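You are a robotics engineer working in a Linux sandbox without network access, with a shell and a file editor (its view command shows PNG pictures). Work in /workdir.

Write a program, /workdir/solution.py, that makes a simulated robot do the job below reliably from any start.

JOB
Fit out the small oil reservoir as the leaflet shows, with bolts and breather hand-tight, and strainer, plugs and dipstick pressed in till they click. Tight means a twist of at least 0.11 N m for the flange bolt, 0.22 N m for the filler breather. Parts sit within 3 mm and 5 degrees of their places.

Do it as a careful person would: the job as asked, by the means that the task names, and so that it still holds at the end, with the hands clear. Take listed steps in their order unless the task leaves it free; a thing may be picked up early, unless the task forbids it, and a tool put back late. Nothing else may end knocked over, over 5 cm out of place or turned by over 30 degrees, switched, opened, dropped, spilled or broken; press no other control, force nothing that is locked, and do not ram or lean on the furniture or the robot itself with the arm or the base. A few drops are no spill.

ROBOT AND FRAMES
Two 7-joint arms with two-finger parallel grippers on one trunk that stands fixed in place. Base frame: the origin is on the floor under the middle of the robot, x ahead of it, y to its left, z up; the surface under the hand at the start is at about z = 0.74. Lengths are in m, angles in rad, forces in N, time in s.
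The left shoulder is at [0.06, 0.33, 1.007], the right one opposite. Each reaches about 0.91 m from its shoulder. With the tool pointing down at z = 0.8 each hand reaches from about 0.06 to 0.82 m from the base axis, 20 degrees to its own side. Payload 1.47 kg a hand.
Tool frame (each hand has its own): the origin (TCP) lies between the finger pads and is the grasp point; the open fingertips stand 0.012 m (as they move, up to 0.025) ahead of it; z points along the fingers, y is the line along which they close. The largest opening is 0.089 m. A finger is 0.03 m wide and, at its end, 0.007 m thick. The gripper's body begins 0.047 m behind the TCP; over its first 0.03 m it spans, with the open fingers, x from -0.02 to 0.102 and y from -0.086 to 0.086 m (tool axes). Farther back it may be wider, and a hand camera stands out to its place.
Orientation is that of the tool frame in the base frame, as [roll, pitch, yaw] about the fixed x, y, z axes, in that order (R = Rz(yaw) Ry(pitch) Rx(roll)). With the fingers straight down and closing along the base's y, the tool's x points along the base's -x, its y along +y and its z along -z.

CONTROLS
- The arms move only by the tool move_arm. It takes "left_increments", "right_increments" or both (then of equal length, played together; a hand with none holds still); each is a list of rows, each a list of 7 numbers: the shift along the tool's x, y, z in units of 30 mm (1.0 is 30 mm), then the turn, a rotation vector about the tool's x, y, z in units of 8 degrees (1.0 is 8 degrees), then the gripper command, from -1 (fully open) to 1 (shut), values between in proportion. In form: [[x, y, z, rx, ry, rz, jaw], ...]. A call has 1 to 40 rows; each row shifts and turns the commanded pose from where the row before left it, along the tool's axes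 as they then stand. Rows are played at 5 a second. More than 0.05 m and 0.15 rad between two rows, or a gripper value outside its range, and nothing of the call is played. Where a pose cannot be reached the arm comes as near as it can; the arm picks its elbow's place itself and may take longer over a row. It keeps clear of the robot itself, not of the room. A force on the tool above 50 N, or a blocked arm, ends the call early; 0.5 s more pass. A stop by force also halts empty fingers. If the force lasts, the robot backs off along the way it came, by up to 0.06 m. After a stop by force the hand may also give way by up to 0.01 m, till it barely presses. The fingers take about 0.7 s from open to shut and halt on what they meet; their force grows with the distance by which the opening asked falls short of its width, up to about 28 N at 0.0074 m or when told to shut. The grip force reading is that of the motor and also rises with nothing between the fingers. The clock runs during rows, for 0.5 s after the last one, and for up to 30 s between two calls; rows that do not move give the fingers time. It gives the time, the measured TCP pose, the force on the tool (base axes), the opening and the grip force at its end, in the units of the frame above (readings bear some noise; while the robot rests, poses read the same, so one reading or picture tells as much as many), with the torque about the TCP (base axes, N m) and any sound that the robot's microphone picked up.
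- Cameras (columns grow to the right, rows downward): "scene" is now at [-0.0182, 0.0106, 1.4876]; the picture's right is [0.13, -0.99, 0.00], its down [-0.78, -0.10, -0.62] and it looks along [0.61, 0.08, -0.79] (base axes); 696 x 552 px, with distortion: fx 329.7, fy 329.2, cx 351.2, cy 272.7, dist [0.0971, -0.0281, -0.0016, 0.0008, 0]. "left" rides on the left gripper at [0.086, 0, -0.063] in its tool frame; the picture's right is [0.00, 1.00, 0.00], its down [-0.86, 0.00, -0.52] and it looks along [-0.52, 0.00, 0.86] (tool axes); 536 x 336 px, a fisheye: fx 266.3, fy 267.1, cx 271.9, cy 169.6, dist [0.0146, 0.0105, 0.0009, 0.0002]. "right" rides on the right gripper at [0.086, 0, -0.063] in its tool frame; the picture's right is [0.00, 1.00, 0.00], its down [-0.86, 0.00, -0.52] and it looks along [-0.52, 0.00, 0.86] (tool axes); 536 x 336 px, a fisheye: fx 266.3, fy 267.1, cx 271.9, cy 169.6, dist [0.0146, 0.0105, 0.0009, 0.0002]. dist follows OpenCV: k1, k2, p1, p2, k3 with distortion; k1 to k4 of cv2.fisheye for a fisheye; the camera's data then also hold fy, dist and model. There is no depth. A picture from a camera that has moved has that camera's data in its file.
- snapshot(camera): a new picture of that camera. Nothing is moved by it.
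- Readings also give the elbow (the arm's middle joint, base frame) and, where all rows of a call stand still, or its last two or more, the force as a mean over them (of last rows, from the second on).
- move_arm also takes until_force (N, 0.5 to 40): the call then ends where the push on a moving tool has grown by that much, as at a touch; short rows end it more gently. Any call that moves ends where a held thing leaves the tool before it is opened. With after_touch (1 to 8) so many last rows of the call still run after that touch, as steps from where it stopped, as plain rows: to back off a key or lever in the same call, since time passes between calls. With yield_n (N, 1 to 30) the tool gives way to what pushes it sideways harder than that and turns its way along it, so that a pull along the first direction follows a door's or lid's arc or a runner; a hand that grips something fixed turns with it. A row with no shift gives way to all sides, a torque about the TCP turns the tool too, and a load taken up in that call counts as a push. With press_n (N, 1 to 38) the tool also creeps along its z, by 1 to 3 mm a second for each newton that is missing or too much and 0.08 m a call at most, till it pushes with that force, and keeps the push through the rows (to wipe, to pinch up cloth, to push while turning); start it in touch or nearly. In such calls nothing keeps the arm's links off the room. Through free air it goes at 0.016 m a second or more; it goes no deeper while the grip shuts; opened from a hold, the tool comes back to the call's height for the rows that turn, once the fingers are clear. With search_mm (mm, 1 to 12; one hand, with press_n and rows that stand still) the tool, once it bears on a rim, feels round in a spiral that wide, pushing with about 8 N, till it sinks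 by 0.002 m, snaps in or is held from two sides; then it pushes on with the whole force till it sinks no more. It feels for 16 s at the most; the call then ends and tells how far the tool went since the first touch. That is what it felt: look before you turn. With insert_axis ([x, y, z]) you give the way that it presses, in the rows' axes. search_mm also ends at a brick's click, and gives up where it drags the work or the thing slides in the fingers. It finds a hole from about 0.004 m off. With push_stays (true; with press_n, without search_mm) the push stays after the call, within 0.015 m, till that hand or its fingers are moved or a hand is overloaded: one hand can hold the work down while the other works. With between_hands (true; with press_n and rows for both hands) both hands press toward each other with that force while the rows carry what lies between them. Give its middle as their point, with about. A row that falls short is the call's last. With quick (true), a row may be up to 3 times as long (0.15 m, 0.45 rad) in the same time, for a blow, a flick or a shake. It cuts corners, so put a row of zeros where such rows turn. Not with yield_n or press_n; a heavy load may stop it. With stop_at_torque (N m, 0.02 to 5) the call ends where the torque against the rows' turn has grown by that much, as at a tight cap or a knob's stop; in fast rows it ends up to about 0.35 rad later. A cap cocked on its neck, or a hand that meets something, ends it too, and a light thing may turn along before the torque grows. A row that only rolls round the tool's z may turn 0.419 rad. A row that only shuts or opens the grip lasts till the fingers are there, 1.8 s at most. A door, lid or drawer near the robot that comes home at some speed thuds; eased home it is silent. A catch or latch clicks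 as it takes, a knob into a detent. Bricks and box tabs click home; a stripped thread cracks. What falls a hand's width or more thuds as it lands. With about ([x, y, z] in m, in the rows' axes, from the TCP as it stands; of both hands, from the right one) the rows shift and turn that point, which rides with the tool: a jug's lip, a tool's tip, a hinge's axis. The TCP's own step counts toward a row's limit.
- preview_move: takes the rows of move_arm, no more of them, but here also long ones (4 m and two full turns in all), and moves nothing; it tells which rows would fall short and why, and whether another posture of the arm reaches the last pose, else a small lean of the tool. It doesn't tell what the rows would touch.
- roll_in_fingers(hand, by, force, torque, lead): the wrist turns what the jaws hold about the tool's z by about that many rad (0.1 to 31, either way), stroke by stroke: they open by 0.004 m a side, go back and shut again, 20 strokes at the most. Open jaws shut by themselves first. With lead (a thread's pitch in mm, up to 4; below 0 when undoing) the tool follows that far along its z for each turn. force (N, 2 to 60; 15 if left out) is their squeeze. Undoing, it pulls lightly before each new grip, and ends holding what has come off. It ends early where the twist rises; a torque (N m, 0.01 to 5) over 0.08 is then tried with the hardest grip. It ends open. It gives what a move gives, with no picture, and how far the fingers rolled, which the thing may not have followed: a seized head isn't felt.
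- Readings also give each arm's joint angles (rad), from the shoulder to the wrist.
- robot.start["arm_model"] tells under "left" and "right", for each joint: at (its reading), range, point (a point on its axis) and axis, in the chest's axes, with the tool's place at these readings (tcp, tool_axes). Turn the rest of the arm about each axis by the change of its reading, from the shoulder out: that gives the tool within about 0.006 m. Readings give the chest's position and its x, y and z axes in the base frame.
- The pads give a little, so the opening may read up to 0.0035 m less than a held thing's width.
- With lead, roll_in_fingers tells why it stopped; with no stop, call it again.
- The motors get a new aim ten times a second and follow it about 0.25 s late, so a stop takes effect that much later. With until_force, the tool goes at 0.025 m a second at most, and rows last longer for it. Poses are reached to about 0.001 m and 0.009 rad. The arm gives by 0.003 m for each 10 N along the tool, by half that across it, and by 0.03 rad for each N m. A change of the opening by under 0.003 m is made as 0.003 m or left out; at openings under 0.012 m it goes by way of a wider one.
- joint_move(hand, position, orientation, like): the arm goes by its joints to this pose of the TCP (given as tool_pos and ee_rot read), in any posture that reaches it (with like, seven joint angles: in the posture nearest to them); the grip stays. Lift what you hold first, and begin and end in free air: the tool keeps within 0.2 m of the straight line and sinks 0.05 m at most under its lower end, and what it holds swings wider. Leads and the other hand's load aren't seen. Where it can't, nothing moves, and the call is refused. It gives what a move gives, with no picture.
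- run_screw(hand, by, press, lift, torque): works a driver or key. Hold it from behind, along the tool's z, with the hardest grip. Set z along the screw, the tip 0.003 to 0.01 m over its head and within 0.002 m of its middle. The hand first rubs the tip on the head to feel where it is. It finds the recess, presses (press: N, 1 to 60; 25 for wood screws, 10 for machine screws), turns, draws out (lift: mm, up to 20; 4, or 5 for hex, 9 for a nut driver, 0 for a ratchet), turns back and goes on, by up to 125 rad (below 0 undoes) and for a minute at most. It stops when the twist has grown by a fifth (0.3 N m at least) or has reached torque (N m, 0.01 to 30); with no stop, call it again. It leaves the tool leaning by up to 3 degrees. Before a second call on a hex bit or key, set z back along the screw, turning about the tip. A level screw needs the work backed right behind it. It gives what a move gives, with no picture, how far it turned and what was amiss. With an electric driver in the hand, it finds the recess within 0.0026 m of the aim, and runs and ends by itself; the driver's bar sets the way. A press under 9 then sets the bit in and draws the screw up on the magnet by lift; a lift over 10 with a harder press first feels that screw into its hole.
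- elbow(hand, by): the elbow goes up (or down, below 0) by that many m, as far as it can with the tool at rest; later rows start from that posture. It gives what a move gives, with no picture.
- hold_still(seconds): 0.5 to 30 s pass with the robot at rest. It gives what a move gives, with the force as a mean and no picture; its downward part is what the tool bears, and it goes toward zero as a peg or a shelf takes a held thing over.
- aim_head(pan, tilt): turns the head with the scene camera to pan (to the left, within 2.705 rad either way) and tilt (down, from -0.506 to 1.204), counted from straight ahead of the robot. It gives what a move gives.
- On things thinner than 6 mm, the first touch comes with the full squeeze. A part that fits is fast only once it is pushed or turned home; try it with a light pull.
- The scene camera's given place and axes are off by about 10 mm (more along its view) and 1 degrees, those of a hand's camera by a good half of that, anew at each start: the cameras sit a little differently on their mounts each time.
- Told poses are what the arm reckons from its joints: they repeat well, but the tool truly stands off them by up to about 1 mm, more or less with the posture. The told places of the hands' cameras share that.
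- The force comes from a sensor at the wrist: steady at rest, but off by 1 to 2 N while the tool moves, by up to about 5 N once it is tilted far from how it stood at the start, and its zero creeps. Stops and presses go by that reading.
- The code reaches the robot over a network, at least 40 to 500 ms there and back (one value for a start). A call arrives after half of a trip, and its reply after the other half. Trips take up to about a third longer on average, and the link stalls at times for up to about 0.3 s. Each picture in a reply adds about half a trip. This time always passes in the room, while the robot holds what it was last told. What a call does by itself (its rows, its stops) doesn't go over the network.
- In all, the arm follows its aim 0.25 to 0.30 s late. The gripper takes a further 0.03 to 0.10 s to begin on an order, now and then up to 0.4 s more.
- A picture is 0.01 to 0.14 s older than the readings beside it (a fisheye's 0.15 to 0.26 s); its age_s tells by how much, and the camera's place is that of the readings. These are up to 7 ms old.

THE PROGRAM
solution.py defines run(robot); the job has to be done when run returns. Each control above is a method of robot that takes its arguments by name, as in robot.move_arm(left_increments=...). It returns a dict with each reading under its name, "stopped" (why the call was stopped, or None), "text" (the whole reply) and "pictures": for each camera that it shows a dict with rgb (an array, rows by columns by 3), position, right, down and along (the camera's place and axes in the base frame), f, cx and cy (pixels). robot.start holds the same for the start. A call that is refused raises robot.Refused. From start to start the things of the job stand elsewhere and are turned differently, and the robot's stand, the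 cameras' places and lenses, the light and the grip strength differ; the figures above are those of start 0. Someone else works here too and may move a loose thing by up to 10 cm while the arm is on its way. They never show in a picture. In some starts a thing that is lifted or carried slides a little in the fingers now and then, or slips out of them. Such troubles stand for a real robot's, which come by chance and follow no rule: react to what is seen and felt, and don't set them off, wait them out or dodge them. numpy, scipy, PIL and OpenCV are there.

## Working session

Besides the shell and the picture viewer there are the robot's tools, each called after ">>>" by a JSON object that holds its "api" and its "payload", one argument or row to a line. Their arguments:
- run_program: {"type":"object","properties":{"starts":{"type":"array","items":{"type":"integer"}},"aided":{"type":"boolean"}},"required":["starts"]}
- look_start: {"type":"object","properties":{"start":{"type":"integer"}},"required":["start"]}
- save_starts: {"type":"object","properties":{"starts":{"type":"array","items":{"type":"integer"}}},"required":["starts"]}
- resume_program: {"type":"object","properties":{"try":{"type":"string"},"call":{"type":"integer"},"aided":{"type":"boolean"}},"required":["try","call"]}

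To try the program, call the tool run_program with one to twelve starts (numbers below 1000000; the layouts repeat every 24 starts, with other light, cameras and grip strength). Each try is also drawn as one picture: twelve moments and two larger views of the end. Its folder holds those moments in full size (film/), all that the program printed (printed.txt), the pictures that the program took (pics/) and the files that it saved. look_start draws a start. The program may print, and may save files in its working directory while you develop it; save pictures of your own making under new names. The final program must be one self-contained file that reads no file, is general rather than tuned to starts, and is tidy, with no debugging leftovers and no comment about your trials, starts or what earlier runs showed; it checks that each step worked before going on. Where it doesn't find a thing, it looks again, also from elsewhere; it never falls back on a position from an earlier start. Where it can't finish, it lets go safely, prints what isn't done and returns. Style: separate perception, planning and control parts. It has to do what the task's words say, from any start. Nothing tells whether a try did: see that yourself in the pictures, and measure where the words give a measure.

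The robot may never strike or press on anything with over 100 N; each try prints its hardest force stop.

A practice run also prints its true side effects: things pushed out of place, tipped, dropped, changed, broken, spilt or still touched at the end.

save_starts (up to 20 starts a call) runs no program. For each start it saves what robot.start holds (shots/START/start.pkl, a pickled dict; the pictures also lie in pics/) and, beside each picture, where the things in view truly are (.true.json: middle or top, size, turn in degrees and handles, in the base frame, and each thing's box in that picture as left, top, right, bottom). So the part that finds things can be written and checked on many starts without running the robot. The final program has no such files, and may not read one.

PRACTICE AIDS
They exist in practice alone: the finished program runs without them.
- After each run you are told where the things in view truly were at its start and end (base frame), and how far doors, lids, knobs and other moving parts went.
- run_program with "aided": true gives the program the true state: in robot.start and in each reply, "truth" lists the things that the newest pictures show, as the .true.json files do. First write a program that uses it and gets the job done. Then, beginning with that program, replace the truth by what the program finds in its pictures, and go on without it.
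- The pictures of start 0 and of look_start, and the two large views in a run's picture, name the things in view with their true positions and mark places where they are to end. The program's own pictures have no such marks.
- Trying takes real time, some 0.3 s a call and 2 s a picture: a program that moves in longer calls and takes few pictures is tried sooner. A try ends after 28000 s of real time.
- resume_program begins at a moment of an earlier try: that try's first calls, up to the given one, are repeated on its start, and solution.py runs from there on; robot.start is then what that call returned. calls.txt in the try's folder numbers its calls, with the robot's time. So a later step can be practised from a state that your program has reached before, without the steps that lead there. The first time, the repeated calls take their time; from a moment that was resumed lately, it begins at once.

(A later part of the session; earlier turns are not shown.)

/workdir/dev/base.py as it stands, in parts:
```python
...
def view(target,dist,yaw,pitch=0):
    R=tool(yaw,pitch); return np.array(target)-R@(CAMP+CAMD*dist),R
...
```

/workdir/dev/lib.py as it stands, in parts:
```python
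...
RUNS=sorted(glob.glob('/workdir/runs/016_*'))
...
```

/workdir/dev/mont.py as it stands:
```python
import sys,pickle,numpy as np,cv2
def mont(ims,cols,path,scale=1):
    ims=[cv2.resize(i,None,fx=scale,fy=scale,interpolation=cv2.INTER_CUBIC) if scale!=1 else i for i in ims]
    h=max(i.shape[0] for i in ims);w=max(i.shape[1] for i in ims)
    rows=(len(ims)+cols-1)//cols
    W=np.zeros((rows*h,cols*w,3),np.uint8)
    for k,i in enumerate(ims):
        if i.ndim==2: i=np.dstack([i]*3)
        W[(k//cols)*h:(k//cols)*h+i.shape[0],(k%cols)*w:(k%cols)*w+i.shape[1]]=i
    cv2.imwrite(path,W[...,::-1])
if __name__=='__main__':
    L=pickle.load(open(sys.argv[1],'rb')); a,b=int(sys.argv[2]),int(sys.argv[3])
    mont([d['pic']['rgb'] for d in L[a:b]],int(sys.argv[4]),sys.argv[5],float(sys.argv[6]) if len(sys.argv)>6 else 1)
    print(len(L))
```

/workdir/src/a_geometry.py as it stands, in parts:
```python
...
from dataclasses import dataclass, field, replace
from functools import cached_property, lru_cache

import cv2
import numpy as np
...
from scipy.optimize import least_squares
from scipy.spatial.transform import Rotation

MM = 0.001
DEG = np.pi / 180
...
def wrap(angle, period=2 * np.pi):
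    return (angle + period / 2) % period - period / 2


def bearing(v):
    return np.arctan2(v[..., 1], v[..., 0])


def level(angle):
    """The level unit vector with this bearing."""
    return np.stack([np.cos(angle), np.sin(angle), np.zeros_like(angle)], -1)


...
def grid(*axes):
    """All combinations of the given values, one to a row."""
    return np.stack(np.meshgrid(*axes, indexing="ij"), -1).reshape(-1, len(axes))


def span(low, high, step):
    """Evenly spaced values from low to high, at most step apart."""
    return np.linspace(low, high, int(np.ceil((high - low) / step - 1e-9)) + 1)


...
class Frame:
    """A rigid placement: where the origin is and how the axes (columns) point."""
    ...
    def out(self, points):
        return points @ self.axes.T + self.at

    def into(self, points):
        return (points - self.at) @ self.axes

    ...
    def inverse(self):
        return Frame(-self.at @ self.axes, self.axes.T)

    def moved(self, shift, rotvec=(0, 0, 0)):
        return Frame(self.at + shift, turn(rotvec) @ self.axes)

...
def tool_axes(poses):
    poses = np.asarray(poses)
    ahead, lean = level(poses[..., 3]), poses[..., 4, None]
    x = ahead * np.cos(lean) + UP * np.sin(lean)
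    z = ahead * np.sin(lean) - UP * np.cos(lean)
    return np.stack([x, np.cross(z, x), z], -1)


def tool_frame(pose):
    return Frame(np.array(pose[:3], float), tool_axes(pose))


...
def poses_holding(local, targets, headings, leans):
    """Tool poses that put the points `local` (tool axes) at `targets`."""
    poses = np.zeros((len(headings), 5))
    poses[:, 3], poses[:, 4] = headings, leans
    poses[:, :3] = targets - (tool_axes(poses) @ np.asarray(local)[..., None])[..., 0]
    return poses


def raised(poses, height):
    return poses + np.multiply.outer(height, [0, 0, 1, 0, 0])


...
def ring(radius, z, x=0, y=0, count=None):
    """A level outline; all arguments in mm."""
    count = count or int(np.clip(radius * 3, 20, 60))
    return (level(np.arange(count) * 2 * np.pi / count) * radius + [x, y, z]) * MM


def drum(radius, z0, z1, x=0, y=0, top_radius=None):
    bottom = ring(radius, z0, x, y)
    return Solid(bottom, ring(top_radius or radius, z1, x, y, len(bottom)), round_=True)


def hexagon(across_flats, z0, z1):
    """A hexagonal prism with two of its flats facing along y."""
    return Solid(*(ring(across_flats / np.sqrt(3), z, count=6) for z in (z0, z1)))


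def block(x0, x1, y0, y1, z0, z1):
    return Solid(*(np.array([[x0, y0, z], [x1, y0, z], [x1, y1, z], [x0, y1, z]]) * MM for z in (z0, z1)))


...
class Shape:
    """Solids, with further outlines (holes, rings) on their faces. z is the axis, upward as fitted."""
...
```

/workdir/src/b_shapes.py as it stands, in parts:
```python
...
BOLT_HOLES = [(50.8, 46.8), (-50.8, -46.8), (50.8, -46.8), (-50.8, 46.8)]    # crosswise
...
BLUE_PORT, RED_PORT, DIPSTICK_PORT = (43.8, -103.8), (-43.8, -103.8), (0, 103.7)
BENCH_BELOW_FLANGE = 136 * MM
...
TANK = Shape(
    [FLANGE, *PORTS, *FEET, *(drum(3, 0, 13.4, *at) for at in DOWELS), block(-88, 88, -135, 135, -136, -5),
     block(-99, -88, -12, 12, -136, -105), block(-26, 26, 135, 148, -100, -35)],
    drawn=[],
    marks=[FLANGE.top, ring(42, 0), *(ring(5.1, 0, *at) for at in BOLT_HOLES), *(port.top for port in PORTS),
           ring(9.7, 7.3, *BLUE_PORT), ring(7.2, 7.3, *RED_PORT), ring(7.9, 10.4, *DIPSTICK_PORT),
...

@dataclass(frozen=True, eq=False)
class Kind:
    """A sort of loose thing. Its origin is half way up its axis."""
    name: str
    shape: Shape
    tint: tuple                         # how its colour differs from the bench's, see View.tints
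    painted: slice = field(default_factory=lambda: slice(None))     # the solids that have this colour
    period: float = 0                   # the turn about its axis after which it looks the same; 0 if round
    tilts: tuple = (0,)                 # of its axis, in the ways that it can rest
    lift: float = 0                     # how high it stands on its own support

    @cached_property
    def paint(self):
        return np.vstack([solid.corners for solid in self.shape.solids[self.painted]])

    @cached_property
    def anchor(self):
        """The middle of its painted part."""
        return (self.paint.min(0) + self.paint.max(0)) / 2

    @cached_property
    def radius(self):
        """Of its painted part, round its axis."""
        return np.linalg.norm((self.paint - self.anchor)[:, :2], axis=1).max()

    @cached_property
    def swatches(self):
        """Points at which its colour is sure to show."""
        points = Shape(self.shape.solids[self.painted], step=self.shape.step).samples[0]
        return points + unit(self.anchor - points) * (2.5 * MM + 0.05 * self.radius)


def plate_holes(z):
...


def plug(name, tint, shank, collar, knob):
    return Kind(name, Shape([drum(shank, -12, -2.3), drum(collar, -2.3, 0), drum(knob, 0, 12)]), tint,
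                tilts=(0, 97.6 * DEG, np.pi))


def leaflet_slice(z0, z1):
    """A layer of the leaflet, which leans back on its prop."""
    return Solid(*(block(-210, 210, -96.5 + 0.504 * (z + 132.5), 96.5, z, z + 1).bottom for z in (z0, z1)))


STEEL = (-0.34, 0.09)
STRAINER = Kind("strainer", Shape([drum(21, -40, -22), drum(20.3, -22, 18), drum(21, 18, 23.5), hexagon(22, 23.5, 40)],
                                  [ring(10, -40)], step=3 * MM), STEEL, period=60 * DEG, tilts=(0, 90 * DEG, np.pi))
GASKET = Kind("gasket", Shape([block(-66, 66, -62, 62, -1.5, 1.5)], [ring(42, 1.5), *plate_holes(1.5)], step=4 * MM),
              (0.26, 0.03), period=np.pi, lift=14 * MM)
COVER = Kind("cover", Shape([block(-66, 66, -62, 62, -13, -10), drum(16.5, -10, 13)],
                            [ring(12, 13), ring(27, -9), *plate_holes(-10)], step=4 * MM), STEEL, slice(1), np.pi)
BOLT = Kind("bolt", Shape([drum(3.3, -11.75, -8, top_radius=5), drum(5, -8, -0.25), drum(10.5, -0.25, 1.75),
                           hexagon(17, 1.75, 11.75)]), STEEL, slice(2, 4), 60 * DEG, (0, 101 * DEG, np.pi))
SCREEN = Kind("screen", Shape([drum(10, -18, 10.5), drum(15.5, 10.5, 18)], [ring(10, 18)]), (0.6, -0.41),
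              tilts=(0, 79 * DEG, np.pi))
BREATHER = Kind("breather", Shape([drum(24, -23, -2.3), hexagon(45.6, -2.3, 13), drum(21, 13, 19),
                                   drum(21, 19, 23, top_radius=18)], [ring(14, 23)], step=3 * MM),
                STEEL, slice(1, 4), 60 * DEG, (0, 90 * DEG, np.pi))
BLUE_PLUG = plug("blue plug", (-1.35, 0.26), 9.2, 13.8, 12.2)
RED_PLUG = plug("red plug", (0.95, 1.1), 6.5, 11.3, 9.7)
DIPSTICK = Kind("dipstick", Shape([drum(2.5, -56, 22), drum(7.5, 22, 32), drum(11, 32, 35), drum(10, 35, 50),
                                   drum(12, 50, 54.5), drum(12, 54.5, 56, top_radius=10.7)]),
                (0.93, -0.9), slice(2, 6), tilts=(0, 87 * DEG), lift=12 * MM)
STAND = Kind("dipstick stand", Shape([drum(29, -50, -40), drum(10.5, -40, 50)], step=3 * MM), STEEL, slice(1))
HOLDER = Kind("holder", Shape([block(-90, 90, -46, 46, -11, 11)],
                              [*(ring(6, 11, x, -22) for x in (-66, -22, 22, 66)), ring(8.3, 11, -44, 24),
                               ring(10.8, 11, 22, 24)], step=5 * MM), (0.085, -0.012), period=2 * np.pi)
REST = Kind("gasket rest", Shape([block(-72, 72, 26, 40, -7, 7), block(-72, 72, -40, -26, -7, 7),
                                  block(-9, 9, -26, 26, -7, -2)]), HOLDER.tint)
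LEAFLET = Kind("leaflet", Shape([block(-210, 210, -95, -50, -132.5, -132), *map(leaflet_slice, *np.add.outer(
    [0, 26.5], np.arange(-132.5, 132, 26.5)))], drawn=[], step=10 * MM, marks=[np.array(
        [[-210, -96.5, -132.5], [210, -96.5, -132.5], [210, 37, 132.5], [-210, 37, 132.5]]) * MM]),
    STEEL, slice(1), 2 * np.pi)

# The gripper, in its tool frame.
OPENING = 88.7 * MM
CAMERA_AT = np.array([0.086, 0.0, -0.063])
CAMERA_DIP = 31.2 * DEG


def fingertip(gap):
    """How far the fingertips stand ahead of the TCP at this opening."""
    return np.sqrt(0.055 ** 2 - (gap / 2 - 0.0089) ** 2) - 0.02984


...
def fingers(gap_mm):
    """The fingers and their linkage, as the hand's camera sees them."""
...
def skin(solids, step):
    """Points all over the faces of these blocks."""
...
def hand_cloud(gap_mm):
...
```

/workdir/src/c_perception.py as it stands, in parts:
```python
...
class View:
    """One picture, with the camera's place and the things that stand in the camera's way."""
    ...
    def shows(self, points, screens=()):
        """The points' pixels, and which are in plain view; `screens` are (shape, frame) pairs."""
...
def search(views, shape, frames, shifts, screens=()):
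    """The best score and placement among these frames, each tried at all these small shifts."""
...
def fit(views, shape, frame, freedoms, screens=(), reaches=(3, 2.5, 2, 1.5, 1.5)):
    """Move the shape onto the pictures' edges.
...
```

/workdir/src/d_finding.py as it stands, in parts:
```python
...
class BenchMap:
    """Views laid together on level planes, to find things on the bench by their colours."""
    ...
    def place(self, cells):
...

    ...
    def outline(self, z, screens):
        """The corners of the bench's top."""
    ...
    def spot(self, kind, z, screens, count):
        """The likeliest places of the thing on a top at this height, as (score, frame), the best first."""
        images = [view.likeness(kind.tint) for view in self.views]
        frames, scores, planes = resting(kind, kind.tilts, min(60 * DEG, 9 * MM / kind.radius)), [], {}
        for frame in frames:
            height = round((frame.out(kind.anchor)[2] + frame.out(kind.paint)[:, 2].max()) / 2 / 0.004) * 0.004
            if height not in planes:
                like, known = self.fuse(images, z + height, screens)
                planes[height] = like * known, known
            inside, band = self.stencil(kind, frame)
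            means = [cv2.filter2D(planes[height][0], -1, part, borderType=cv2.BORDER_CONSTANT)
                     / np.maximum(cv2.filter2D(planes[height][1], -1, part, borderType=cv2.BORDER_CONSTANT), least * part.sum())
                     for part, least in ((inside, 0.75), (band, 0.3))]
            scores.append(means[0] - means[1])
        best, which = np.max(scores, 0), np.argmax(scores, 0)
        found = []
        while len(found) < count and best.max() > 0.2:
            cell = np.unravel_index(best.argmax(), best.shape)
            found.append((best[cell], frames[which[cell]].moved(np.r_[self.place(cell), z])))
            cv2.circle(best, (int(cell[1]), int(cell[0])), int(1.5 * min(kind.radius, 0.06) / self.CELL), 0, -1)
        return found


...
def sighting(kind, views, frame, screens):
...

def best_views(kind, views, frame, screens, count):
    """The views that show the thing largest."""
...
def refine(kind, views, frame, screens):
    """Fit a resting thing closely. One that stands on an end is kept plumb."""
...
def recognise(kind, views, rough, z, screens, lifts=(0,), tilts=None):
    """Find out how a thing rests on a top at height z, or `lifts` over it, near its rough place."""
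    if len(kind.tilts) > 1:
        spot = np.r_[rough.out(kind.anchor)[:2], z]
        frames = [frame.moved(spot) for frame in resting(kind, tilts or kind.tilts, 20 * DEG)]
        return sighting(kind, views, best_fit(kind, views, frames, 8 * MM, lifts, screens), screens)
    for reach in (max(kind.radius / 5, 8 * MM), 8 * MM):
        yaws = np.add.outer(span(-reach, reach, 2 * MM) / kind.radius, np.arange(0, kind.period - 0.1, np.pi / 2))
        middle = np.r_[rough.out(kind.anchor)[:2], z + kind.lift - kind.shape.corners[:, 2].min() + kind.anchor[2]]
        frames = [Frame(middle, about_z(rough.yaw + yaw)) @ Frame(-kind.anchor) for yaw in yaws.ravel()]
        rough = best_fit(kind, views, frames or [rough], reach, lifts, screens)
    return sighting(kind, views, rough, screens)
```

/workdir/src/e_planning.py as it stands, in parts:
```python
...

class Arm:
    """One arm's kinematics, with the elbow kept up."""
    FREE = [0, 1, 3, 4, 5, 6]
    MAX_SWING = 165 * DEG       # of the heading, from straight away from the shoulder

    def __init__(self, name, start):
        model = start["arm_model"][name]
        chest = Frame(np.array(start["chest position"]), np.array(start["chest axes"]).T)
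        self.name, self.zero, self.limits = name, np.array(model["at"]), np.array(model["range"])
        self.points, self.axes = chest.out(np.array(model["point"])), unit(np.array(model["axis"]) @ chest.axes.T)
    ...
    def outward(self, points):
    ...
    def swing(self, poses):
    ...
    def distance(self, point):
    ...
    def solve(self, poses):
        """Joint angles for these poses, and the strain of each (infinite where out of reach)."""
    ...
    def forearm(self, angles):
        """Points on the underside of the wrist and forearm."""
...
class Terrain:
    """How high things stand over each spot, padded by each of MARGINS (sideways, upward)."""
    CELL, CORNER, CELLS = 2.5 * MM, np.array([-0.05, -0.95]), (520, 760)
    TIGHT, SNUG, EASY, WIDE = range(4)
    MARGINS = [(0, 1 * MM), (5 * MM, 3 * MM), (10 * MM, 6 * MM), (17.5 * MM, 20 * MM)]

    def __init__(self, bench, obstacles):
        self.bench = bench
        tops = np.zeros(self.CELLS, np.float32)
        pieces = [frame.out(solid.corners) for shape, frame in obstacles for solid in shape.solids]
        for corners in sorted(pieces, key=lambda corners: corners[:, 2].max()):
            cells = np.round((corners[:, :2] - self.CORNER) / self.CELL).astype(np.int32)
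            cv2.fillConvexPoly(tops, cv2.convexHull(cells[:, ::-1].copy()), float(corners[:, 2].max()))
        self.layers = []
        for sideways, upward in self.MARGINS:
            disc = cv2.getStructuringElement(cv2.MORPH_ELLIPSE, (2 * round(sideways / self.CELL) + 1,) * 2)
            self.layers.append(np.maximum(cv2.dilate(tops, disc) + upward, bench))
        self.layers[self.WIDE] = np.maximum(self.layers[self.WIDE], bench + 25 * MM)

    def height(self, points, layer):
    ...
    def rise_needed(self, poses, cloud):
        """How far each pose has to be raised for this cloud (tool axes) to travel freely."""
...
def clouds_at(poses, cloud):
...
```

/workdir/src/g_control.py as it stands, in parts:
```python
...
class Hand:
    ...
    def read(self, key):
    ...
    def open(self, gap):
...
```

```bash
cd /workdir && python3 - <<'E'
s=open('src/b_shapes.py').read()
a=s.index('@dataclass(frozen=True, eq=False)\nclass Kind:'); b=s.index('    @cached_property\n    def paint')
s=s[:a]+'''@dataclass(frozen=True, eq=False)
class Grip:
    """A stretch of a thing, along its axis, that the pads may close on."""
    middle: np.ndarray
    length: float
    width: float
    spins: tuple = ()       # the thing's turns, from the hand's heading, at which it fits the pads; none if round


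def stretch(z0, z1, width, spins=(), x=0):
    return Grip(np.array([x, 0, (z0 + z1) / 2]) * MM, (z1 - z0) * MM, width * MM, tuple(spins))


@dataclass(frozen=True, eq=False)
class Kind:
    """A sort of loose thing. Its origin is half way up its axis."""
    name: str
    shape: Shape
    tint: tuple                         # how its colour differs from the bench's, see View.tints
    painted: slice = field(default_factory=lambda: slice(None))     # the solids that have this colour
    period: float = 0                   # the turn about its axis after which it looks the same; 0 if round
    tilts: tuple = (0,)                 # of its axis, in the ways that it can rest
    lift: float = 0                     # how high it stands on its own support
    grips: tuple = ()                   # by which it is fitted
    low_grips: tuple = ()               # by which it is handed over when it does not stand upright

    @cached_property
    def half_height(self):
        return self.shape.corners[:, 2].max()

'''+s[b:]
a=s.index('def plug(name'); b=s.index('def leaflet_slice')
s=s[:a]+'''def plug(name, tint, shank, collar, knob):
    return Kind(name, Shape([drum(shank, -12, -2.3), drum(collar, -2.3, 0), drum(knob, 0, 12)]), tint,
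                tilts=(0, 97.6 * DEG, np.pi), grips=(stretch(0, 12, 2 * knob),), low_grips=(stretch(-12, -2.3, 2 * shank),))


'''+s[b:]
a=s.index('STEEL = ('); b=s.index('STAND = Kind')
s=s[:a]+'''STEEL = (-0.34, 0.09)
FLATS = np.arange(6) * 60 * DEG
STRAINER = Kind(
    "strainer", Shape([drum(21, -40, -22), drum(20.3, -22, 18), drum(21, 18, 23.5), hexagon(22, 23.5, 40)],
                      [ring(10, -40)], step=3 * MM),
    STEEL, period=60 * DEG, tilts=(0, 90 * DEG, np.pi),
    grips=(stretch(23.5, 40, 22, FLATS),), low_grips=(stretch(-19, 13, 42, FLATS),))
GASKET = Kind(
    "gasket", Shape([block(-66, 66, -62, 62, -1.5, 1.5)], [ring(42, 1.5), *plate_holes(1.5)], step=4 * MM),
    (0.26, 0.03), period=np.pi, lift=14 * MM,
    grips=tuple(stretch(-4, 1.5, 26.8, (-90 * DEG, 90 * DEG), x) for x in (-52.6, 52.6)))
COVER = Kind(
    "cover", Shape([block(-66, 66, -62, 62, -13, -10), drum(16.5, -10, 13)],
                   [ring(12, 13), ring(27, -9), *plate_holes(-10)], step=4 * MM),
    STEEL, slice(1), np.pi, grips=(stretch(-6, 13, 33),))
BOLT = Kind(
    "bolt", Shape([drum(3.3, -11.75, -8, top_radius=5), drum(5, -8, -0.25), drum(10.5, -0.25, 1.75),
                   hexagon(17, 1.75, 11.75)]),
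    STEEL, slice(2, 4), 60 * DEG, (0, 101 * DEG, np.pi),
    grips=(stretch(1.75, 11.75, 17, FLATS),), low_grips=(stretch(-9, -0.25, 10, FLATS),))
SCREEN = Kind(
    "screen", Shape([drum(10, -18, 10.5), drum(15.5, 10.5, 18)], [ring(10, 18)]),
    (0.6, -0.41), tilts=(0, 79 * DEG, np.pi), grips=(stretch(10.5, 18, 31),), low_grips=(stretch(-18, 6, 20),))
BREATHER = Kind(
    "breather", Shape([drum(24, -23, -2.3), hexagon(45.6, -2.3, 13), drum(21, 13, 19), drum(21, 19, 23, top_radius=18)],
                      [ring(14, 23)], step=3 * MM),
    STEEL, slice(1, 4), 60 * DEG, (0, 90 * DEG, np.pi),
    grips=(stretch(-2.3, 13, 45.6, FLATS),), low_grips=(stretch(-23, -6, 48, FLATS),))
BLUE_PLUG = plug("blue plug", (-1.35, 0.26), 9.2, 13.8, 12.2)
RED_PLUG = plug("red plug", (0.95, 1.1), 6.5, 11.3, 9.7)
DIPSTICK = Kind(
    "dipstick", Shape([drum(2.5, -56, 22), drum(7.5, 22, 32), drum(11, 32, 35), drum(10, 35, 50),
                       drum(12, 50, 54.5), drum(12, 54.5, 56, top_radius=10.7)]),
    (0.93, -0.9), slice(2, 6), tilts=(0, 87 * DEG), lift=12 * MM,
    grips=(stretch(44, 55, 24),), low_grips=(stretch(22, 32, 15),))
'''+s[b:]
s=s.replace('''# The gripper, in its tool frame.''','''
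@dataclass(frozen=True, eq=False)
class Seat:
    """Where a part goes, in the reservoir's axes. Heights are those of the part over its home."""
    kind: Kind
    home: np.ndarray
    bears: float            # at this height it first bears, once it has found its way in
    clear: float            # at this height it is clear of everything beneath it
    max_lean: float         # of the hand that brings it
    well: float = 0         # how far the fingers may dip below the flange's face
    keyed: bool = False     # it goes on square with the flange
    clicks: bool = False
    tight: float = 0        # the twist (N m) that it has to be screwed to


def seat(kind, x, y, z, bears, clear, max_lean, well=0, **fastening):
    return Seat(kind, np.array([x, y, z]) * MM, bears * MM, clear * MM, max_lean * DEG, well * MM, **fastening)


THREAD_LEAD = 1.5 * MM
LEAFLET_STEPS = [
    [seat(STRAINER, 0, 0, -44, 4, 98, 12, well=24, clicks=True)],
    [seat(GASKET, 0, 0, 1.5, 0, 14, 6, well=8, keyed=True)],
    [seat(COVER, 0, 0, 16, 0, 11, 25, keyed=True)],
    [seat(BOLT, *hole, 6, 5, 12, 30, tight=0.11) for hole in BOLT_HOLES],
    [seat(SCREEN, 0, 0, 19, 0, 28, 35)],
    [seat(BREATHER, 0, 0, 40, 4, 20, 30, tight=0.22)],
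    [seat(BLUE_PLUG, *BLUE_PORT, 10, 9, 9.5, 20, clicks=True), seat(RED_PLUG, *RED_PORT, 10, 9, 9.5, 20, clicks=True)],
    [seat(DIPSTICK, *DIPSTICK_PORT, -22, 1, 89, 45, clicks=True)]]

# The gripper, in its tool frame.''')
open('src/b_shapes.py','w').write(s)

s=open('src/d_finding.py').read()
s=s.replace("z + kind.lift - kind.shape.corners[:, 2].min() + kind.anchor[2]]","z + kind.lift + kind.half_height + kind.anchor[2]]")
s+='''

def fit_in_hand(kind, view, held, screens):
    """Where the thing is in the tool's axes, starting from where it should be; None if it does not show there."""
    tool, frame = view.tool, view.tool @ held
    frame = search([view], kind.shape, [frame], np.outer(span(-6 * MM, 6 * MM, 0.5 * MM), tool.axes[:, 0]), screens)[1]
    x, y, z = tool.axes.T
    still = np.zeros(3)
    freedoms = np.array([[*x * 2 * MM, *still], [*y * 0.5 * MM, *still], [*frame.axis * 0.2 * MM, *still],
                         [*still, *y * 0.02], [*still, *frame.axis * 0.06]])
    frame = fit([view], kind.shape, frame, freedoms, screens)
    return tool.inverse() @ frame, sighting(kind, [view], frame, screens)


@dataclass(eq=False)
class Thing:
    kind: Kind
    frame: Frame = None     # where it was last known to be
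    known: bool = False     # whether it is still taken to be there
    seat: Seat = None       # on which it has been put
    doubts: int = 0         # how often a passing look has missed it


class Scene:
    """What is known of the bench and of the things on it."""
    SEEN, SURE, GONE = 0.40, 0.45, 0.33     # scores of a sighting

    def __init__(self, tank):
        self.tank, self.outline, self.mistakes = tank, None, []
        self.things = [Thing(kind) for kind in (LEAFLET, GASKET, COVER, HOLDER, STAND, DIPSTICK, STRAINER, BREATHER,
                                                SCREEN, BLUE_PLUG, RED_PLUG, BOLT, BOLT, BOLT, BOLT)]
        self.rest = []

    @property
    def z(self):
        return self.tank.at[2] - BENCH_BELOW_FLANGE

    def all(self, kind):
        return [thing for thing in self.things if thing.kind is kind]

    def solids(self, *leaving_out):
        """The shape and frame of everything whose place is known."""
        return [(TANK, self.tank), *self.rest,
                *((thing.kind.shape, thing.frame) for thing in self.things if thing.known and thing not in leaving_out)]

    def find(self, views, things):
        """Look for these things in these views."""
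        if self.outline is None:
            whole = BenchMap(views, self.tank.at - [0.4, 0.7, 0], self.tank.at + [0.4, 0.7, 0])
            self.outline = whole.outline(self.z, self.solids())
        chart = BenchMap(views, self.outline.min(0) - 0.02, self.outline.max(0) + 0.02, self.outline)
        for kind in dict.fromkeys(thing.kind for thing in things):
            wanted, screens = [thing for thing in things if thing.kind is kind], self.solids()
            spots = chart.spot(kind, self.z, screens, len(wanted) + 2)
            if kind is DIPSTICK:
                spots += [stand.frame for stand in self.all(STAND) if stand.known]
            showing = [best_views(kind, views, spot, screens, 3) for spot in spots]
            seen = [recognise(kind, some, spot, self.z, screens) for spot, some in zip(spots, showing) if some]
            for found in sorted(seen, key=lambda found: -self.credit(kind, found)):
                taken = any(other.known and np.linalg.norm(other.frame.at - found.frame.at) < 1.5 * kind.radius
                            for other in self.all(kind))
                if wanted and not taken and self.credit(kind, found) > self.SEEN:
                    self.note(wanted.pop(), found.frame)

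    def credit(self, kind, found):
        """A sighting's score, less something for each time that a close look there found nothing."""
        return found.score - 0.1 * sum(kind is other and np.linalg.norm(at - found.frame.at) < 0.01
                                       for other, at in self.mistakes)

    def note(self, thing, frame):
        thing.frame, thing.known = frame, True
        if thing.kind is GASKET and not self.rest:
            self.rest = [(REST.shape, Frame(np.r_[frame.at[:2], self.z + REST.half_height], frame.axes))]

    def measure(self, thing, views):
        """Find the thing exactly in close views of it. Tells whether it is there."""
        kind, screens = thing.kind, self.solids(thing)
        below = thing.frame.out(kind.shape.corners)[:, 2].min()
        top = below if below > self.z + 0.04 else self.z
        lifts = span(-kind.lift, 0 if kind.lift else 24 * MM, 3 * MM)
        found = recognise(kind, views, thing.frame, top, screens, lifts)
        if kind.low_grips and (found.score < 0.52 or found.frame.tilt > 10 * DEG):
            propped = recognise(kind, views, thing.frame, top, screens, lifts[:3], span(20, 160, 20) * DEG)
            found = max(found, propped, key=lambda one: one.score - 0.02 * (one is propped))
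        thing.frame, thing.known = found.frame, found.score > self.SURE
        if not thing.known:
            self.mistakes.append((kind, thing.frame.at))
        return thing.known

    def notice_changes(self, views, target):
        """Forget the places of the target's neighbours that are no longer there. Tells whether there were any."""
        gone = []
        for thing in self.things:
            if not thing.known or thing.seat or thing is target or thing.kind is LEAFLET or thing.doubts > 1:
                continue
            screens, points = self.solids(thing), thing.frame.out(thing.kind.swatches)
            showing = [view for view in views if view.shows(points, screens)[1].mean() > 0.6
                       and np.linalg.norm(view.camera.at - thing.frame.at) < 0.3]
            if showing:
                frame = refine(thing.kind, showing, thing.frame, screens)
                if sighting(thing.kind, showing, frame, screens).score < self.GONE:
                    gone.append(thing)
        for thing in gone:
            thing.known, thing.doubts = False, thing.doubts + 1
        return bool(gone)
'''
s=s.replace('''        """The likeliest places of the thing on a top at this height, as (score, frame), the best first."""''','''        """The likeliest frames of the thing on a top at this height."""''')
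s=s.replace("found.append((best[cell], frames[which[cell]].moved(np.r_[self.place(cell), z])))","found.append(frames[which[cell]].moved(np.r_[self.place(cell), z]))")
open('src/d_finding.py','w').write(s)
E
cat > src/f_grasping.py <<'E'


def terrain_of(scene, *leaving_out, wary=False):
    """The known things as terrain. A wary one also allows for anything that has not been found."""
    obstacles = scene.solids(*leaving_out)
    if wary:
        obstacles.append((UNSEEN_PARTS, scene.tank))
    if not scene.all(LEAFLET)[0].known:
        obstacles.append((UNSEEN_LEAFLET, scene.tank))
    return Terrain(scene.z, obstacles)


@dataclass
class Grasp:
    """How a hand holds a part."""
    kind: Kind
    grip: Grip
    held: Frame         # the part in tool axes

    @property
    def lean(self):
        """The lean of the hand at which the part stands upright."""
        return np.arctan2(self.held.axis[0], -self.held.axis[2])

    @property
    def spin(self):
        """The upright part's turn from the hand's heading."""
        return bearing(tool_axes([0, 0, 0, 0, self.lean]) @ self.held.axes[:, 0])

    @property
    def load(self):
        corners = self.kind.shape.corners[::3] if self.kind.radius < 0.05 else skin(self.kind.shape.solids, 0.01)
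        return self.held.out(corners)

    def cloud(self, slack):
        """The hand, both shut on the part and opened by `slack`."""
        return np.vstack([hand_cloud(round((self.grip.width + slack) / MM)),
                          skin(fingers(round(self.grip.width / MM)).solids[:2], 7.5 * MM)])

    def poses(self, point, headings):
        """The tool poses that hold the part upright at this point."""
        return poses_holding(self.held.at, point, np.atleast_1d(headings), self.lean)


@lru_cache(maxsize=None)
def placements(kind, grip, degrees):
    """Rows of x, z (tool axes) and cost: where on the pads the grip's middle may lie, for this lean of the part."""
    tip, axis = fingertip(grip.width), np.array([np.sin(degrees * DEG), -np.cos(degrees * DEG)])
    spots = grid(span(-0.018, 0.018, 3 * MM), tip - span(-0.003, 0.021, 1.5 * MM))

    def inside_pad(along, across):
        points = spots[:, None] + along[:, None] * axis + across[:, None] * [-axis[1], axis[0]]
        return np.minimum(15 * MM - np.abs(points[..., 0]), tip - points[..., 1])

    along = span(-grip.length / 2, grip.length / 2, 0.25 * MM)
    contact = (inside_pad(along, 0 * along) > 1 * MM).mean(1) * grip.length
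    usable = contact > min(0.45 * grip.length, 7 * MM) + (0.008 if grip.length > 0.03 else 0)
    for solid in kind.shape.solids if not grip.middle[0] else ():
        low, high = solid.bottom[0, 2] - grip.middle[2], solid.top[0, 2] - grip.middle[2]
        proud = np.linalg.norm(solid.corners[:, :2], axis=1).max() ** 2 - (grip.width / 2) ** 2
        if proud > 1e-6 and not low < 0 < high:
            along, across = grid(span(low, high, 2 * MM), span(-1, 1, 0.25) * np.sqrt(proud)).T
            usable &= inside_pad(along, across).max(1) < -1.5 * MM
    ends = (np.array([-1, 1]) * kind.half_height - grip.middle[2]) * axis[1]
    usable &= spots[:, 1] + ends.min() - kind.radius * abs(axis[0]) * bool(kind.low_grips) > -0.040
    costs = 1.5 * (1 - contact / grip.length) + 25 * np.abs(spots[:, 0]) + 5 * (tip - spots[:, 1])
    rows = np.c_[spots, costs][usable]
    return np.array([row for x in np.unique(rows[:, 0]) for same in [rows[rows[:, 0] == x]]
                     for row in same[:same[:, 2].argmin() + 1][-4:]]).reshape(-1, 3)


def rate(arm, terrain, poses, cloud, rise=0.05, well=0):
    """The cost of coming down by `rise` to each pose; infinite if it is out of reach or runs into something."""
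    costs = np.full(len(poses), np.inf)
    points = clouds_at(raised(poses, well), cloud)
    fits = np.flatnonzero(terrain.room(points, Terrain.TIGHT) >= 0)
    if len(fits):
        angles, strain = arm.solve(np.vstack([poses[fits], raised(poses[fits], rise)]))
        costs[fits] = (strain.reshape(2, -1).max(0) + 0.03 * np.abs(arm.swing(poses[fits]))
                       + 1.2 * (terrain.room(points[fits], Terrain.SNUG) < 0)
                       + 0.3 * (terrain.room(points[fits], Terrain.EASY) < 0))
        costs[fits[terrain.room(arm.forearm(angles[:len(fits)]), Terrain.EASY) < 0]] = np.inf
    return costs


def cheapest_first(costs, rest_of, batch=150):
    """Yield (cost, index) by rising cost; `rest_of` gives for some indices the part of it that is slow to work out."""
    order, waiting = np.argsort(costs), []
    for first in range(0, len(order), batch):
        some = order[first:first + batch]
        waiting = sorted([*waiting, *zip(costs[some] + rest_of(some), some)])
        bound = costs[order[first + batch]] if first + batch < len(order) else np.inf
        while waiting and waiting[0][0] < bound:
            yield waiting.pop(0)


@dataclass
class Move:
    """A pose of one arm at which it takes or leaves a part."""
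    arm: Arm
    pose: np.ndarray
    grasp: Grasp
    cost: float
    slack: float = 10 * MM      # by how much the jaws stand wider than the part


HEADINGS = np.arange(24) * 15 * DEG
LEANS = [0, 5, -5, 10, -10, 15, -15, 20, -20, 25, -25, 30, -30, 37, 45, 52, 60]     # degrees


def picks(arm, terrain, thing, grips, max_lean=np.pi):
    """Yield the ways of taking the thing where it rests, the cheapest first."""
    frame, options = thing.frame, []
    for index, grip in enumerate(grips):
        if np.sin(frame.tilt) > 0.1:
            attitudes = [(bearing(frame.axis), frame.tilt), (bearing(frame.axis) + np.pi, -frame.tilt)]
        else:
            attitudes = [(heading, frame.tilt) for heading in (frame.yaw - np.array(grip.spins) if grip.spins else HEADINGS)]
        for (heading, tilt), lean in ((attitude, lean) for attitude in attitudes for lean in LEANS):
            if abs(lean) * DEG <= max_lean:
                options += [(x, 0, z, heading, lean * DEG, cost + abs(lean) * DEG + 0.4 * (slack < 0.02), slack, index)
                            for x, z, cost in placements(thing.kind, grip, round(lean + tilt / DEG))
                            for slack in (0.02, 0.009)]
    if not options:
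        return
    options = np.array(options)
    middles = frame.out(np.array([grip.middle for grip in grips]))
    poses = poses_holding(options[:, :3], middles[options[:, 7].astype(int)], options[:, 3], options[:, 4])
    rise = 0.1 if thing.kind is DIPSTICK else 0.05

    def rest_of(some):
        costs = np.zeros(len(some))
        for slack in np.unique(options[some, 6]):
            same = options[some, 6] == slack
            costs[same] = rate(arm, terrain, poses[some[same]], Grasp(thing.kind, grips[0], frame).cloud(slack), rise)
        return costs

    for cost, i in cheapest_first(options[:, 5], rest_of):
        grasp = Grasp(thing.kind, grips[int(options[i, 7])], tool_frame(poses[i]).inverse() @ frame)
        yield Move(arm, poses[i], grasp, cost, options[i, 6])


def free_grasps(kind, max_lean):
    """Every way of holding a part by its fitting grip, with its cost, the cheapest first."""
    grip, grasps = kind.grips[0], []
    for lean in (lean for lean in LEANS if abs(lean) * DEG <= max_lean):
        axes = tool_axes([0, 0, 0, 0, lean * DEG]).T
        grasps += [(cost + abs(lean) * DEG, Grasp(kind, grip, Frame(np.array([x, 0, z]) - axes @ grip.middle, axes)))
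                   for x, z, cost in placements(kind, grip, lean)]
    return sorted(grasps, key=lambda pair: pair[0])


def rate_seat(arm, terrain, tank, seat, grasp, headings):
    """The poses that hold the part home on its seat with these headings, and their costs."""
    poses = grasp.poses(tank.out(seat.home), headings)
    return poses, rate(arm, terrain, poses, grasp.cloud(0.011), seat.clear + 0.012, seat.well)


def plan_put(arm, terrain, tank, seat, grasp):
    """The best way of putting the held part on its seat, if there is one."""
    if abs(grasp.lean) > seat.max_lean + 3 * DEG:
        return None
    headings = tank.yaw - grasp.spin + np.array([0, np.pi]) if seat.keyed else HEADINGS
    poses, costs = rate_seat(arm, terrain, tank, seat, grasp, headings)
    best = costs.argmin()
    return Move(arm, poses[best], grasp, costs[best] + abs(grasp.lean)) if np.isfinite(costs[best]) else None


def best_put(arm, terrain, tank, seat):
    """The best way of putting a part on its seat, with the grasp left free."""
    best = None
    for cost, grasp in free_grasps(seat.kind, seat.max_lean):
        if best and cost > best.cost - 0.3:
            break
        put = plan_put(arm, terrain, tank, replace(seat, keyed=False), grasp)
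        if put and (best is None or cost + put.cost < best.cost):
            best = replace(put, cost=cost + put.cost)
    return best


def free_spots(scene, terrain, kind, arms):
    """Seats on the bare bench for standing a part up, handy for these arms, the best first."""
    cells = np.argwhere(np.ones(Terrain.CELLS)[::8, ::8]) * 8
    points = np.c_[Terrain.CORNER + cells * Terrain.CELL, np.full(len(cells), scene.z + kind.half_height)]
    room = ndimage.distance_transform_edt(terrain.layers[Terrain.TIGHT] < scene.z + 3 * MM)[tuple(cells.T)] * Terrain.CELL
    inset = np.array([cv2.pointPolygonTest(np.float32(scene.outline[:, :2]), point[:2], True) for point in points])
    costs = sum(np.abs(arm.distance(points) - 0.45) for arm in arms) - 6 * np.minimum(room - kind.radius, 0.07)
    usable = np.flatnonzero((room > kind.radius + 0.025) & (inset > kind.radius + 0.05))
    return [Seat(kind, scene.tank.into(points[i]), 0, 0.01, 65 * DEG) for i in usable[np.argsort(costs[usable])][:24:3]]


@dataclass
class Handover:
    """The poses at which one hand passes a part to the other."""
    giving: np.ndarray
    taking: np.ndarray
    grasp: Grasp        # of the taking hand
    cost: float


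def taking_pose(part, grasp, heading):
    """The tool pose with this heading that has this grasp on the part."""
    tilt = np.arctan2(part.axis @ level(heading), part.axis[2])
    return poses_holding(grasp.held.at, part.at, [heading], [wrap(grasp.lean - tilt)])[0]


def backed(poses, distance):
    """The poses drawn back along the fingers."""
    return poses - np.concatenate([tool_axes(poses)[..., 2] * distance, np.zeros(np.shape(poses)[:-1] + (2,))], -1)


def plan_handover(giver, taker, terrain, given, taken):
    """Where the giver, holding the part with `given`, can offer it for the taker to get the grasp `taken`."""
    offer, best = grid(span(0.34, 0.5, 0.08), [-0.1, 0, 0.1], terrain.bench + np.array([0.1, 0.16, 0.22, 0.28]),
                       np.array([-110, -90, -70, 70, 90, 110]) * DEG, span(-90, 90, 15) * DEG), None
    for about in (0, np.pi):
        nominal = taking_pose(tool_frame(np.zeros(5)) @ given.held, taken, about)
        mine, theirs = clouds_at(np.zeros((1, 5)), given.cloud(0.02))[0], clouds_at(nominal[None], taken.cloud(0.02))[0]
        if min(KDTree(mine[a]).query(theirs[b])[0].min() - gap for a, b, gap in (
                (slice(None), slice(None), 2.5 * MM), (slice(None), taken.cloud(0.02)[:, 2] < -0.03, 0.015),
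                (given.cloud(0.02)[:, 2] < -0.03, slice(None), 0.015))) < 0:
            continue
        giving = poses_holding(given.held.at, offer[:, :3], offer[:, 3], offer[:, 4])
        leans = wrap(nominal[4] + np.cos(about) * offer[:, 4])
        taking = poses_holding(taken.held.at, offer[:, :3], offer[:, 3] + about, leans)
        apart = (backed(giving, 0.2) - backed(taking, 0.2))[:, 1] * giver.side
        over = offer[:, 2] - terrain.height(offer[:, :3], Terrain.WIDE)
        costs = (0.3 * (offer[:, 4] ** 2 + leans ** 2) + 3 * (offer[:, 2] - terrain.bench) + np.abs(offer[:, 1])
                 + 1.0 * (offer[:, 2] - over > terrain.bench + 0.08))
        usable = np.flatnonzero((apart > 0.2) & (np.abs(leans) < 100 * DEG))

        def rest_of(some):
            total = 0
            for arm, poses, grasp in ((giver, giving[usable[some]], given), (taker, taking[usable[some]], taken)):
                for at in (poses, backed(poses, APPROACH)):
                    blocked = terrain.rise_needed(at, np.vstack([grasp.cloud(0.02), grasp.load])) > 0
                    total = total + np.where(blocked, np.inf, rate(arm, terrain, at, np.zeros((1, 3)), 0.03) / 2)
            return total

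        for cost, i in islice(cheapest_first(costs[usable], rest_of, 60), 1):
            if best is None or cost < best.cost:
                best = Handover(giving[usable[i]], taking[usable[i]], taken, cost)
    return best


@dataclass
class Plan:
    """One trip of a part: to its seat, or to a spot on the bench from where it can get there."""
    pick: Move
    handover: Handover
    put: Move
    seat: Seat

    @property
    def cost(self):
        return self.pick.cost + self.put.cost + (self.handover.cost if self.handover else 0)


def plan_carry(arms, terrain, tank, thing, seat):
    """The cheapest way of taking an upright part to the seat in one hand."""
    best, puts = None, {}
    for arm in arms:
        for pick in picks(arm, terrain, thing, thing.kind.grips, seat.max_lean):
            if best and pick.cost > best.cost - 0.3:
                break
            grasp = pick.grasp
            key = (arm, *np.round([*grasp.held.at / MM, grasp.lean / DEG, seat.keyed * grasp.spin / DEG]))
            if key not in puts:
                puts[key] = plan_put(arm, terrain, tank, seat, grasp)
                if puts[key] and (best is None or pick.cost + puts[key].cost < best.cost):
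                    best = Plan(pick, None, puts[key], seat)
    return best


def plan_turn_over(giver, terrain, thing, put, seat):
    """The cheapest way of handing a part that is not upright to the arm of `put`."""
    for pick in islice(picks(giver, terrain, thing, thing.kind.low_grips), 40):
        handover = plan_handover(giver, put.arm, terrain, pick.grasp, put.grasp)
        if handover:
            return Plan(pick, handover, put, seat)
    return None


def plan_trip(arms, scene, thing, seat):
    """The next trip that brings the part nearer to its seat, if there is one."""
    terrain = terrain_of(scene, thing)
    puts = sorted(filter(None, (best_put(arm, terrain, scene.tank, seat) for arm in arms)), key=lambda put: put.cost)
    if not puts:
        return None

    def trips_to(target, ends):
        if thing.frame.tilt < 6 * DEG:
            return [plan_carry([put.arm for put in ends], terrain, scene.tank, thing, target)]
        return [plan_turn_over(giver, terrain, thing, put, target) for put in ends for giver in arms if giver is not put.arm]

    best = min(filter(None, trips_to(seat, puts)), key=lambda plan: plan.cost, default=None)
    to_beat = best.pick.cost + best.put.cost - puts[0].cost - DETOUR if best else np.inf
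    for arm in arms if to_beat > 0 else ():
        for spot in free_spots(scene, terrain, thing.kind, [arm, puts[0].arm]):
            put = best_put(arm, terrain, scene.tank, spot)
            plan = put and min(filter(None, trips_to(spot, [put])), key=lambda plan: plan.cost, default=None)
            if plan and plan.pick.cost + plan.put.cost < to_beat:
                best, to_beat = plan, plan.pick.cost + plan.put.cost
            if put:
                break
    return best


@dataclass
class Strokes:
    """How an arm screws a part in: with this grasp, from the highest heading down to the lowest, again and again."""
    arm: Arm
    grasp: Grasp
    highest: float
    lowest: float
    cost: float


def plan_strokes(arm, terrain, tank, seat):
    """The grasp and the range of headings with which this arm best screws the part in, if it can."""
    headings, best = arm.outward(tank.out(seat.home)) + span(-150, 150, 15) * DEG, None
    for cost, grasp in free_grasps(seat.kind, seat.max_lean):
        if best and cost > best.cost - 0.3:
            break
        costs = rate_seat(arm, terrain, tank, replace(seat, clear=0.02), grasp, headings)[1]
        for first, last in ((a, b) for a in range(len(costs)) for b in range(a + 6, len(costs))):
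            total = cost + abs(grasp.lean) + costs[first:last + 1].max() + 6 / (last - first)
            if np.isfinite(total) and (best is None or total < best.cost):
                best = Strokes(arm, grasp, headings[last], headings[first], total)
    return best
E
python3 - <<'E'
s=open('/workdir/src/a_geometry.py').read()
s=s.replace("from functools import cached_property, lru_cache\n","from functools import cached_property, lru_cache\nfrom itertools import islice\n").replace("from scipy.spatial.transform","from scipy.spatial import KDTree\nfrom scipy.spatial.transform")
open('/workdir/src/a_geometry.py','w').write(s)
s=open('/workdir/src/e_planning.py').read()
s=s.replace('''
class Arm:''','''
APPROACH = 0.09     # how far the hands are drawn back before and after a handover
DETOUR = 2.0        # the cost of standing a part on the bench and taking it again

# Where things may stand that have not been found yet, in the reservoir's axes.
UNSEEN_PARTS = Shape([block(-400, 600, -800, 800, -136, -5)], step=1)
UNSEEN_LEAFLET = Shape([block(190, 600, -800, 800, -136, 135)], step=1)


class Arm:''',1)
s=s.replace('''            self.layers.append(np.maximum(cv2.dilate(tops, disc) + upward, bench))
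        self.layers[self.WIDE] = np.maximum(self.layers[self.WIDE], bench + 25 * MM)
''','''            self.layers.append(np.maximum(cv2.dilate(tops, disc) + upward, bench + over_bench))
''').replace("for sideways, upward in self.MARGINS:","for sideways, upward, over_bench in self.MARGINS:")
s=s.replace("MARGINS = [(0, 1 * MM), (5 * MM, 3 * MM), (10 * MM, 6 * MM), (17.5 * MM, 20 * MM)]","MARGINS = np.array([(0, 0.8, 0), (5, 2, 1.5), (10, 4, 3), (17.5, 20, 25)]) * MM").replace("padded by each of MARGINS (sideways, upward)","padded by each of MARGINS (sideways, upward, over the bench)")
open('/workdir/src/e_planning.py','w').write(s)
E
cat >> dev/lib.py <<'E'
def layout(s):
    """a Scene filled from the truth of a saved start"""
    st=pickle.load(open(f'/workdir/shots/{s}/start.pkl','rb')); T={}
    for f in glob.glob(f'/workdir/shots/{s}/pics/*.true.json'):
        for t in json.load(open(f)): T[t['name'],tuple(t['centre'])]=t
    return st,list(T.values())
E
python3 - <<'E'
exec(open('/workdir/dev/lib.py').read())
import os; print(os.listdir('shots/0'),os.listdir('shots/0/pics'))
print(open(glob.glob('shots/0/pics/*scene*.true.json')[0]).read()[:1500])
E
```

```text
['start.pkl', 'pics'] ['000_scene.png', '000_left.json', '000_left.png', '000_scene.json', '000_scene.true.json', '000_right.true.json', '000_right.png', '000_left.true.json', '000_right.json']
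{"time_s": 0.0, "things": [{"name": "cork gasket", "centre": [0.674, 0.404, 0.755], "size": [0.124, 0.132, 0.003], "yaw": -58.0, "tilt": 0, "foot_top_z": [0.754, 0.757], "box": [221, 203, 273, 243]}, {"name": "cover plate", "centre": [0.47, 0.355, 0.753], "size": [0.124, 0.132, 0.026], "yaw": 141.0, "tilt": 0, "foot_top_z": [0.74, 0.766], "box": [209, 254, 276, 308]}, {"name": "filler screen", "centre": [0.448, -0.094, 0.758], "size": [0.031, 0.031, 0.036], "yaw": -160.0, "tilt": 0, "foot_top_z": [0.74, 0.776], "box": [401, 294, 414, 309]}, {"name": "suction strainer", "centre": [0.484, 0.527, 0.761], "size": [0.042, 0.042, 0.08], "yaw": -1.0, "tilt": 90, "foot_top_z": [0.74, 0.782], "box": [165, 250, 191, 281]}, {"name": "flange bolt", "centre": [0.413, -0.244, 0.752], "size": [0.021, 0.021, 0.024], "yaw": -174.0, "tilt": 0, "foot_top_z": [0.74, 0.763], "box": [461, 317, 471, 326]}, {"name": "flange bolt", "centre": [0.691, -0.233, 0.752], "size": [0.021, 0.021, 0.024], "yaw": 130.0, "tilt": 0, "foot_top_z": [0.74, 0.763], "box": [451, 235, 458, 244]}, {"name": "flange bolt", "centre": [0.452, 0.065, 0.752], "size": [0.021, 0.021, 0.024], "yaw": 52.0, "tilt": 0, "foot_top_z": [0.74, 0.763], "box": [343, 290, 350, 299]}, {"name": "filler breather", "centre": [0.757, -0.223, 0.763], "size": [0.053, 0.048, 0.046], "yaw": -28.0, "tilt": 0, "foot_top_z": [0.74, 0.786], "box": [441, 212, 461, 233]}, {"name": "red port plug", "centre": [0.407, -0.179, 0.752], "size": [0.023, 0.023,
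```

```bash
cd /workdir && python3 - <<'E'
import json,glob
names=set()
for f in glob.glob('/workdir/shots/*/pics/*.true.json'):
    d=json.load(open(f)); names|={t['name'] for t in d['things']}; keys=d.keys()
print(names,keys)
exec(open('/workdir/dev/lib.py').read())
for r in RUNS:
    L=pickle.load(open(r+'/log.pkl','rb')); T={t['name']:t for d in L[:10] for t in d['truth']}
    print(r[-3:],L[0]['right'][1],round(L[0]['right'][2],3),T['bolt holder']['centre']-L[0]['right'][1],T['leaflet']['centre'] if 'leaflet' in T else '')
E
```

```text
{'gasket rest', 'filler screen', 'blue port plug', 'filler breather', 'cover plate', 'dipstick stand', 'suction strainer', 'red port plug', 'leaflet', 'cork gasket', 'flange bolt', 'bolt holder', 'dipstick'} dict_keys(['time_s', 'things'])
100 [ 0.6199 -0.0101  0.876 ] -0.006 [-0.1199 -0.2949 -0.125 ] [0.889, 0.233, 0.873]
101 [ 0.6202 -0.0602  0.8758] -0.01 [-0.1202 -0.2948 -0.1248] [0.915, 0.269, 0.873]
102 [0.5703 0.1898 0.8754] -0.005 [-0.1203 -0.2948 -0.1244] [0.881, 0.545, 0.873]
103 [0.6203 0.0398 0.8759] -0.003 [-0.1203 -0.2948 -0.1249] [0.896, 0.295, 0.873]
104 [ 0.5706 -0.0098  0.8765] -0.002 [-0.1206 -0.2952 -0.1255] [0.87, 0.343, 0.873]
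105 [0.5203 0.14   0.8763] 0.002 [-0.1203 -0.295  -0.1253] [0.847, 0.375, 0.873]
107 [ 0.67   -0.0106  0.8768] 0.004 [-0.12   -0.2944 -0.1258] [0.982, 0.328, 0.873]
111 [ 0.5706 -0.1104  0.8759] -0.001 [-0.1206 -0.2946 -0.1249] [0.892, 0.24, 0.873]
113 [ 0.6707 -0.0615  0.8758] 0.009 [-0.1207 -0.2935 -0.1248] [0.924, 0.233, 0.873]
117 [0.6199 0.0394 0.8761] 0.001 [-0.0849 -0.3134 -0.1251] [0.91, 0.365, 0.873]
119 [ 0.6702 -0.0601  0.8758] -0.005 [-0.1202 -0.2949 -0.1248] [0.946, 0.291, 0.873]
t99 [ 0.6205 -0.0102  0.8764] -0.001 [-0.1205 -0.2948 -0.1254] [0.948, 0.338, 0.873]
```

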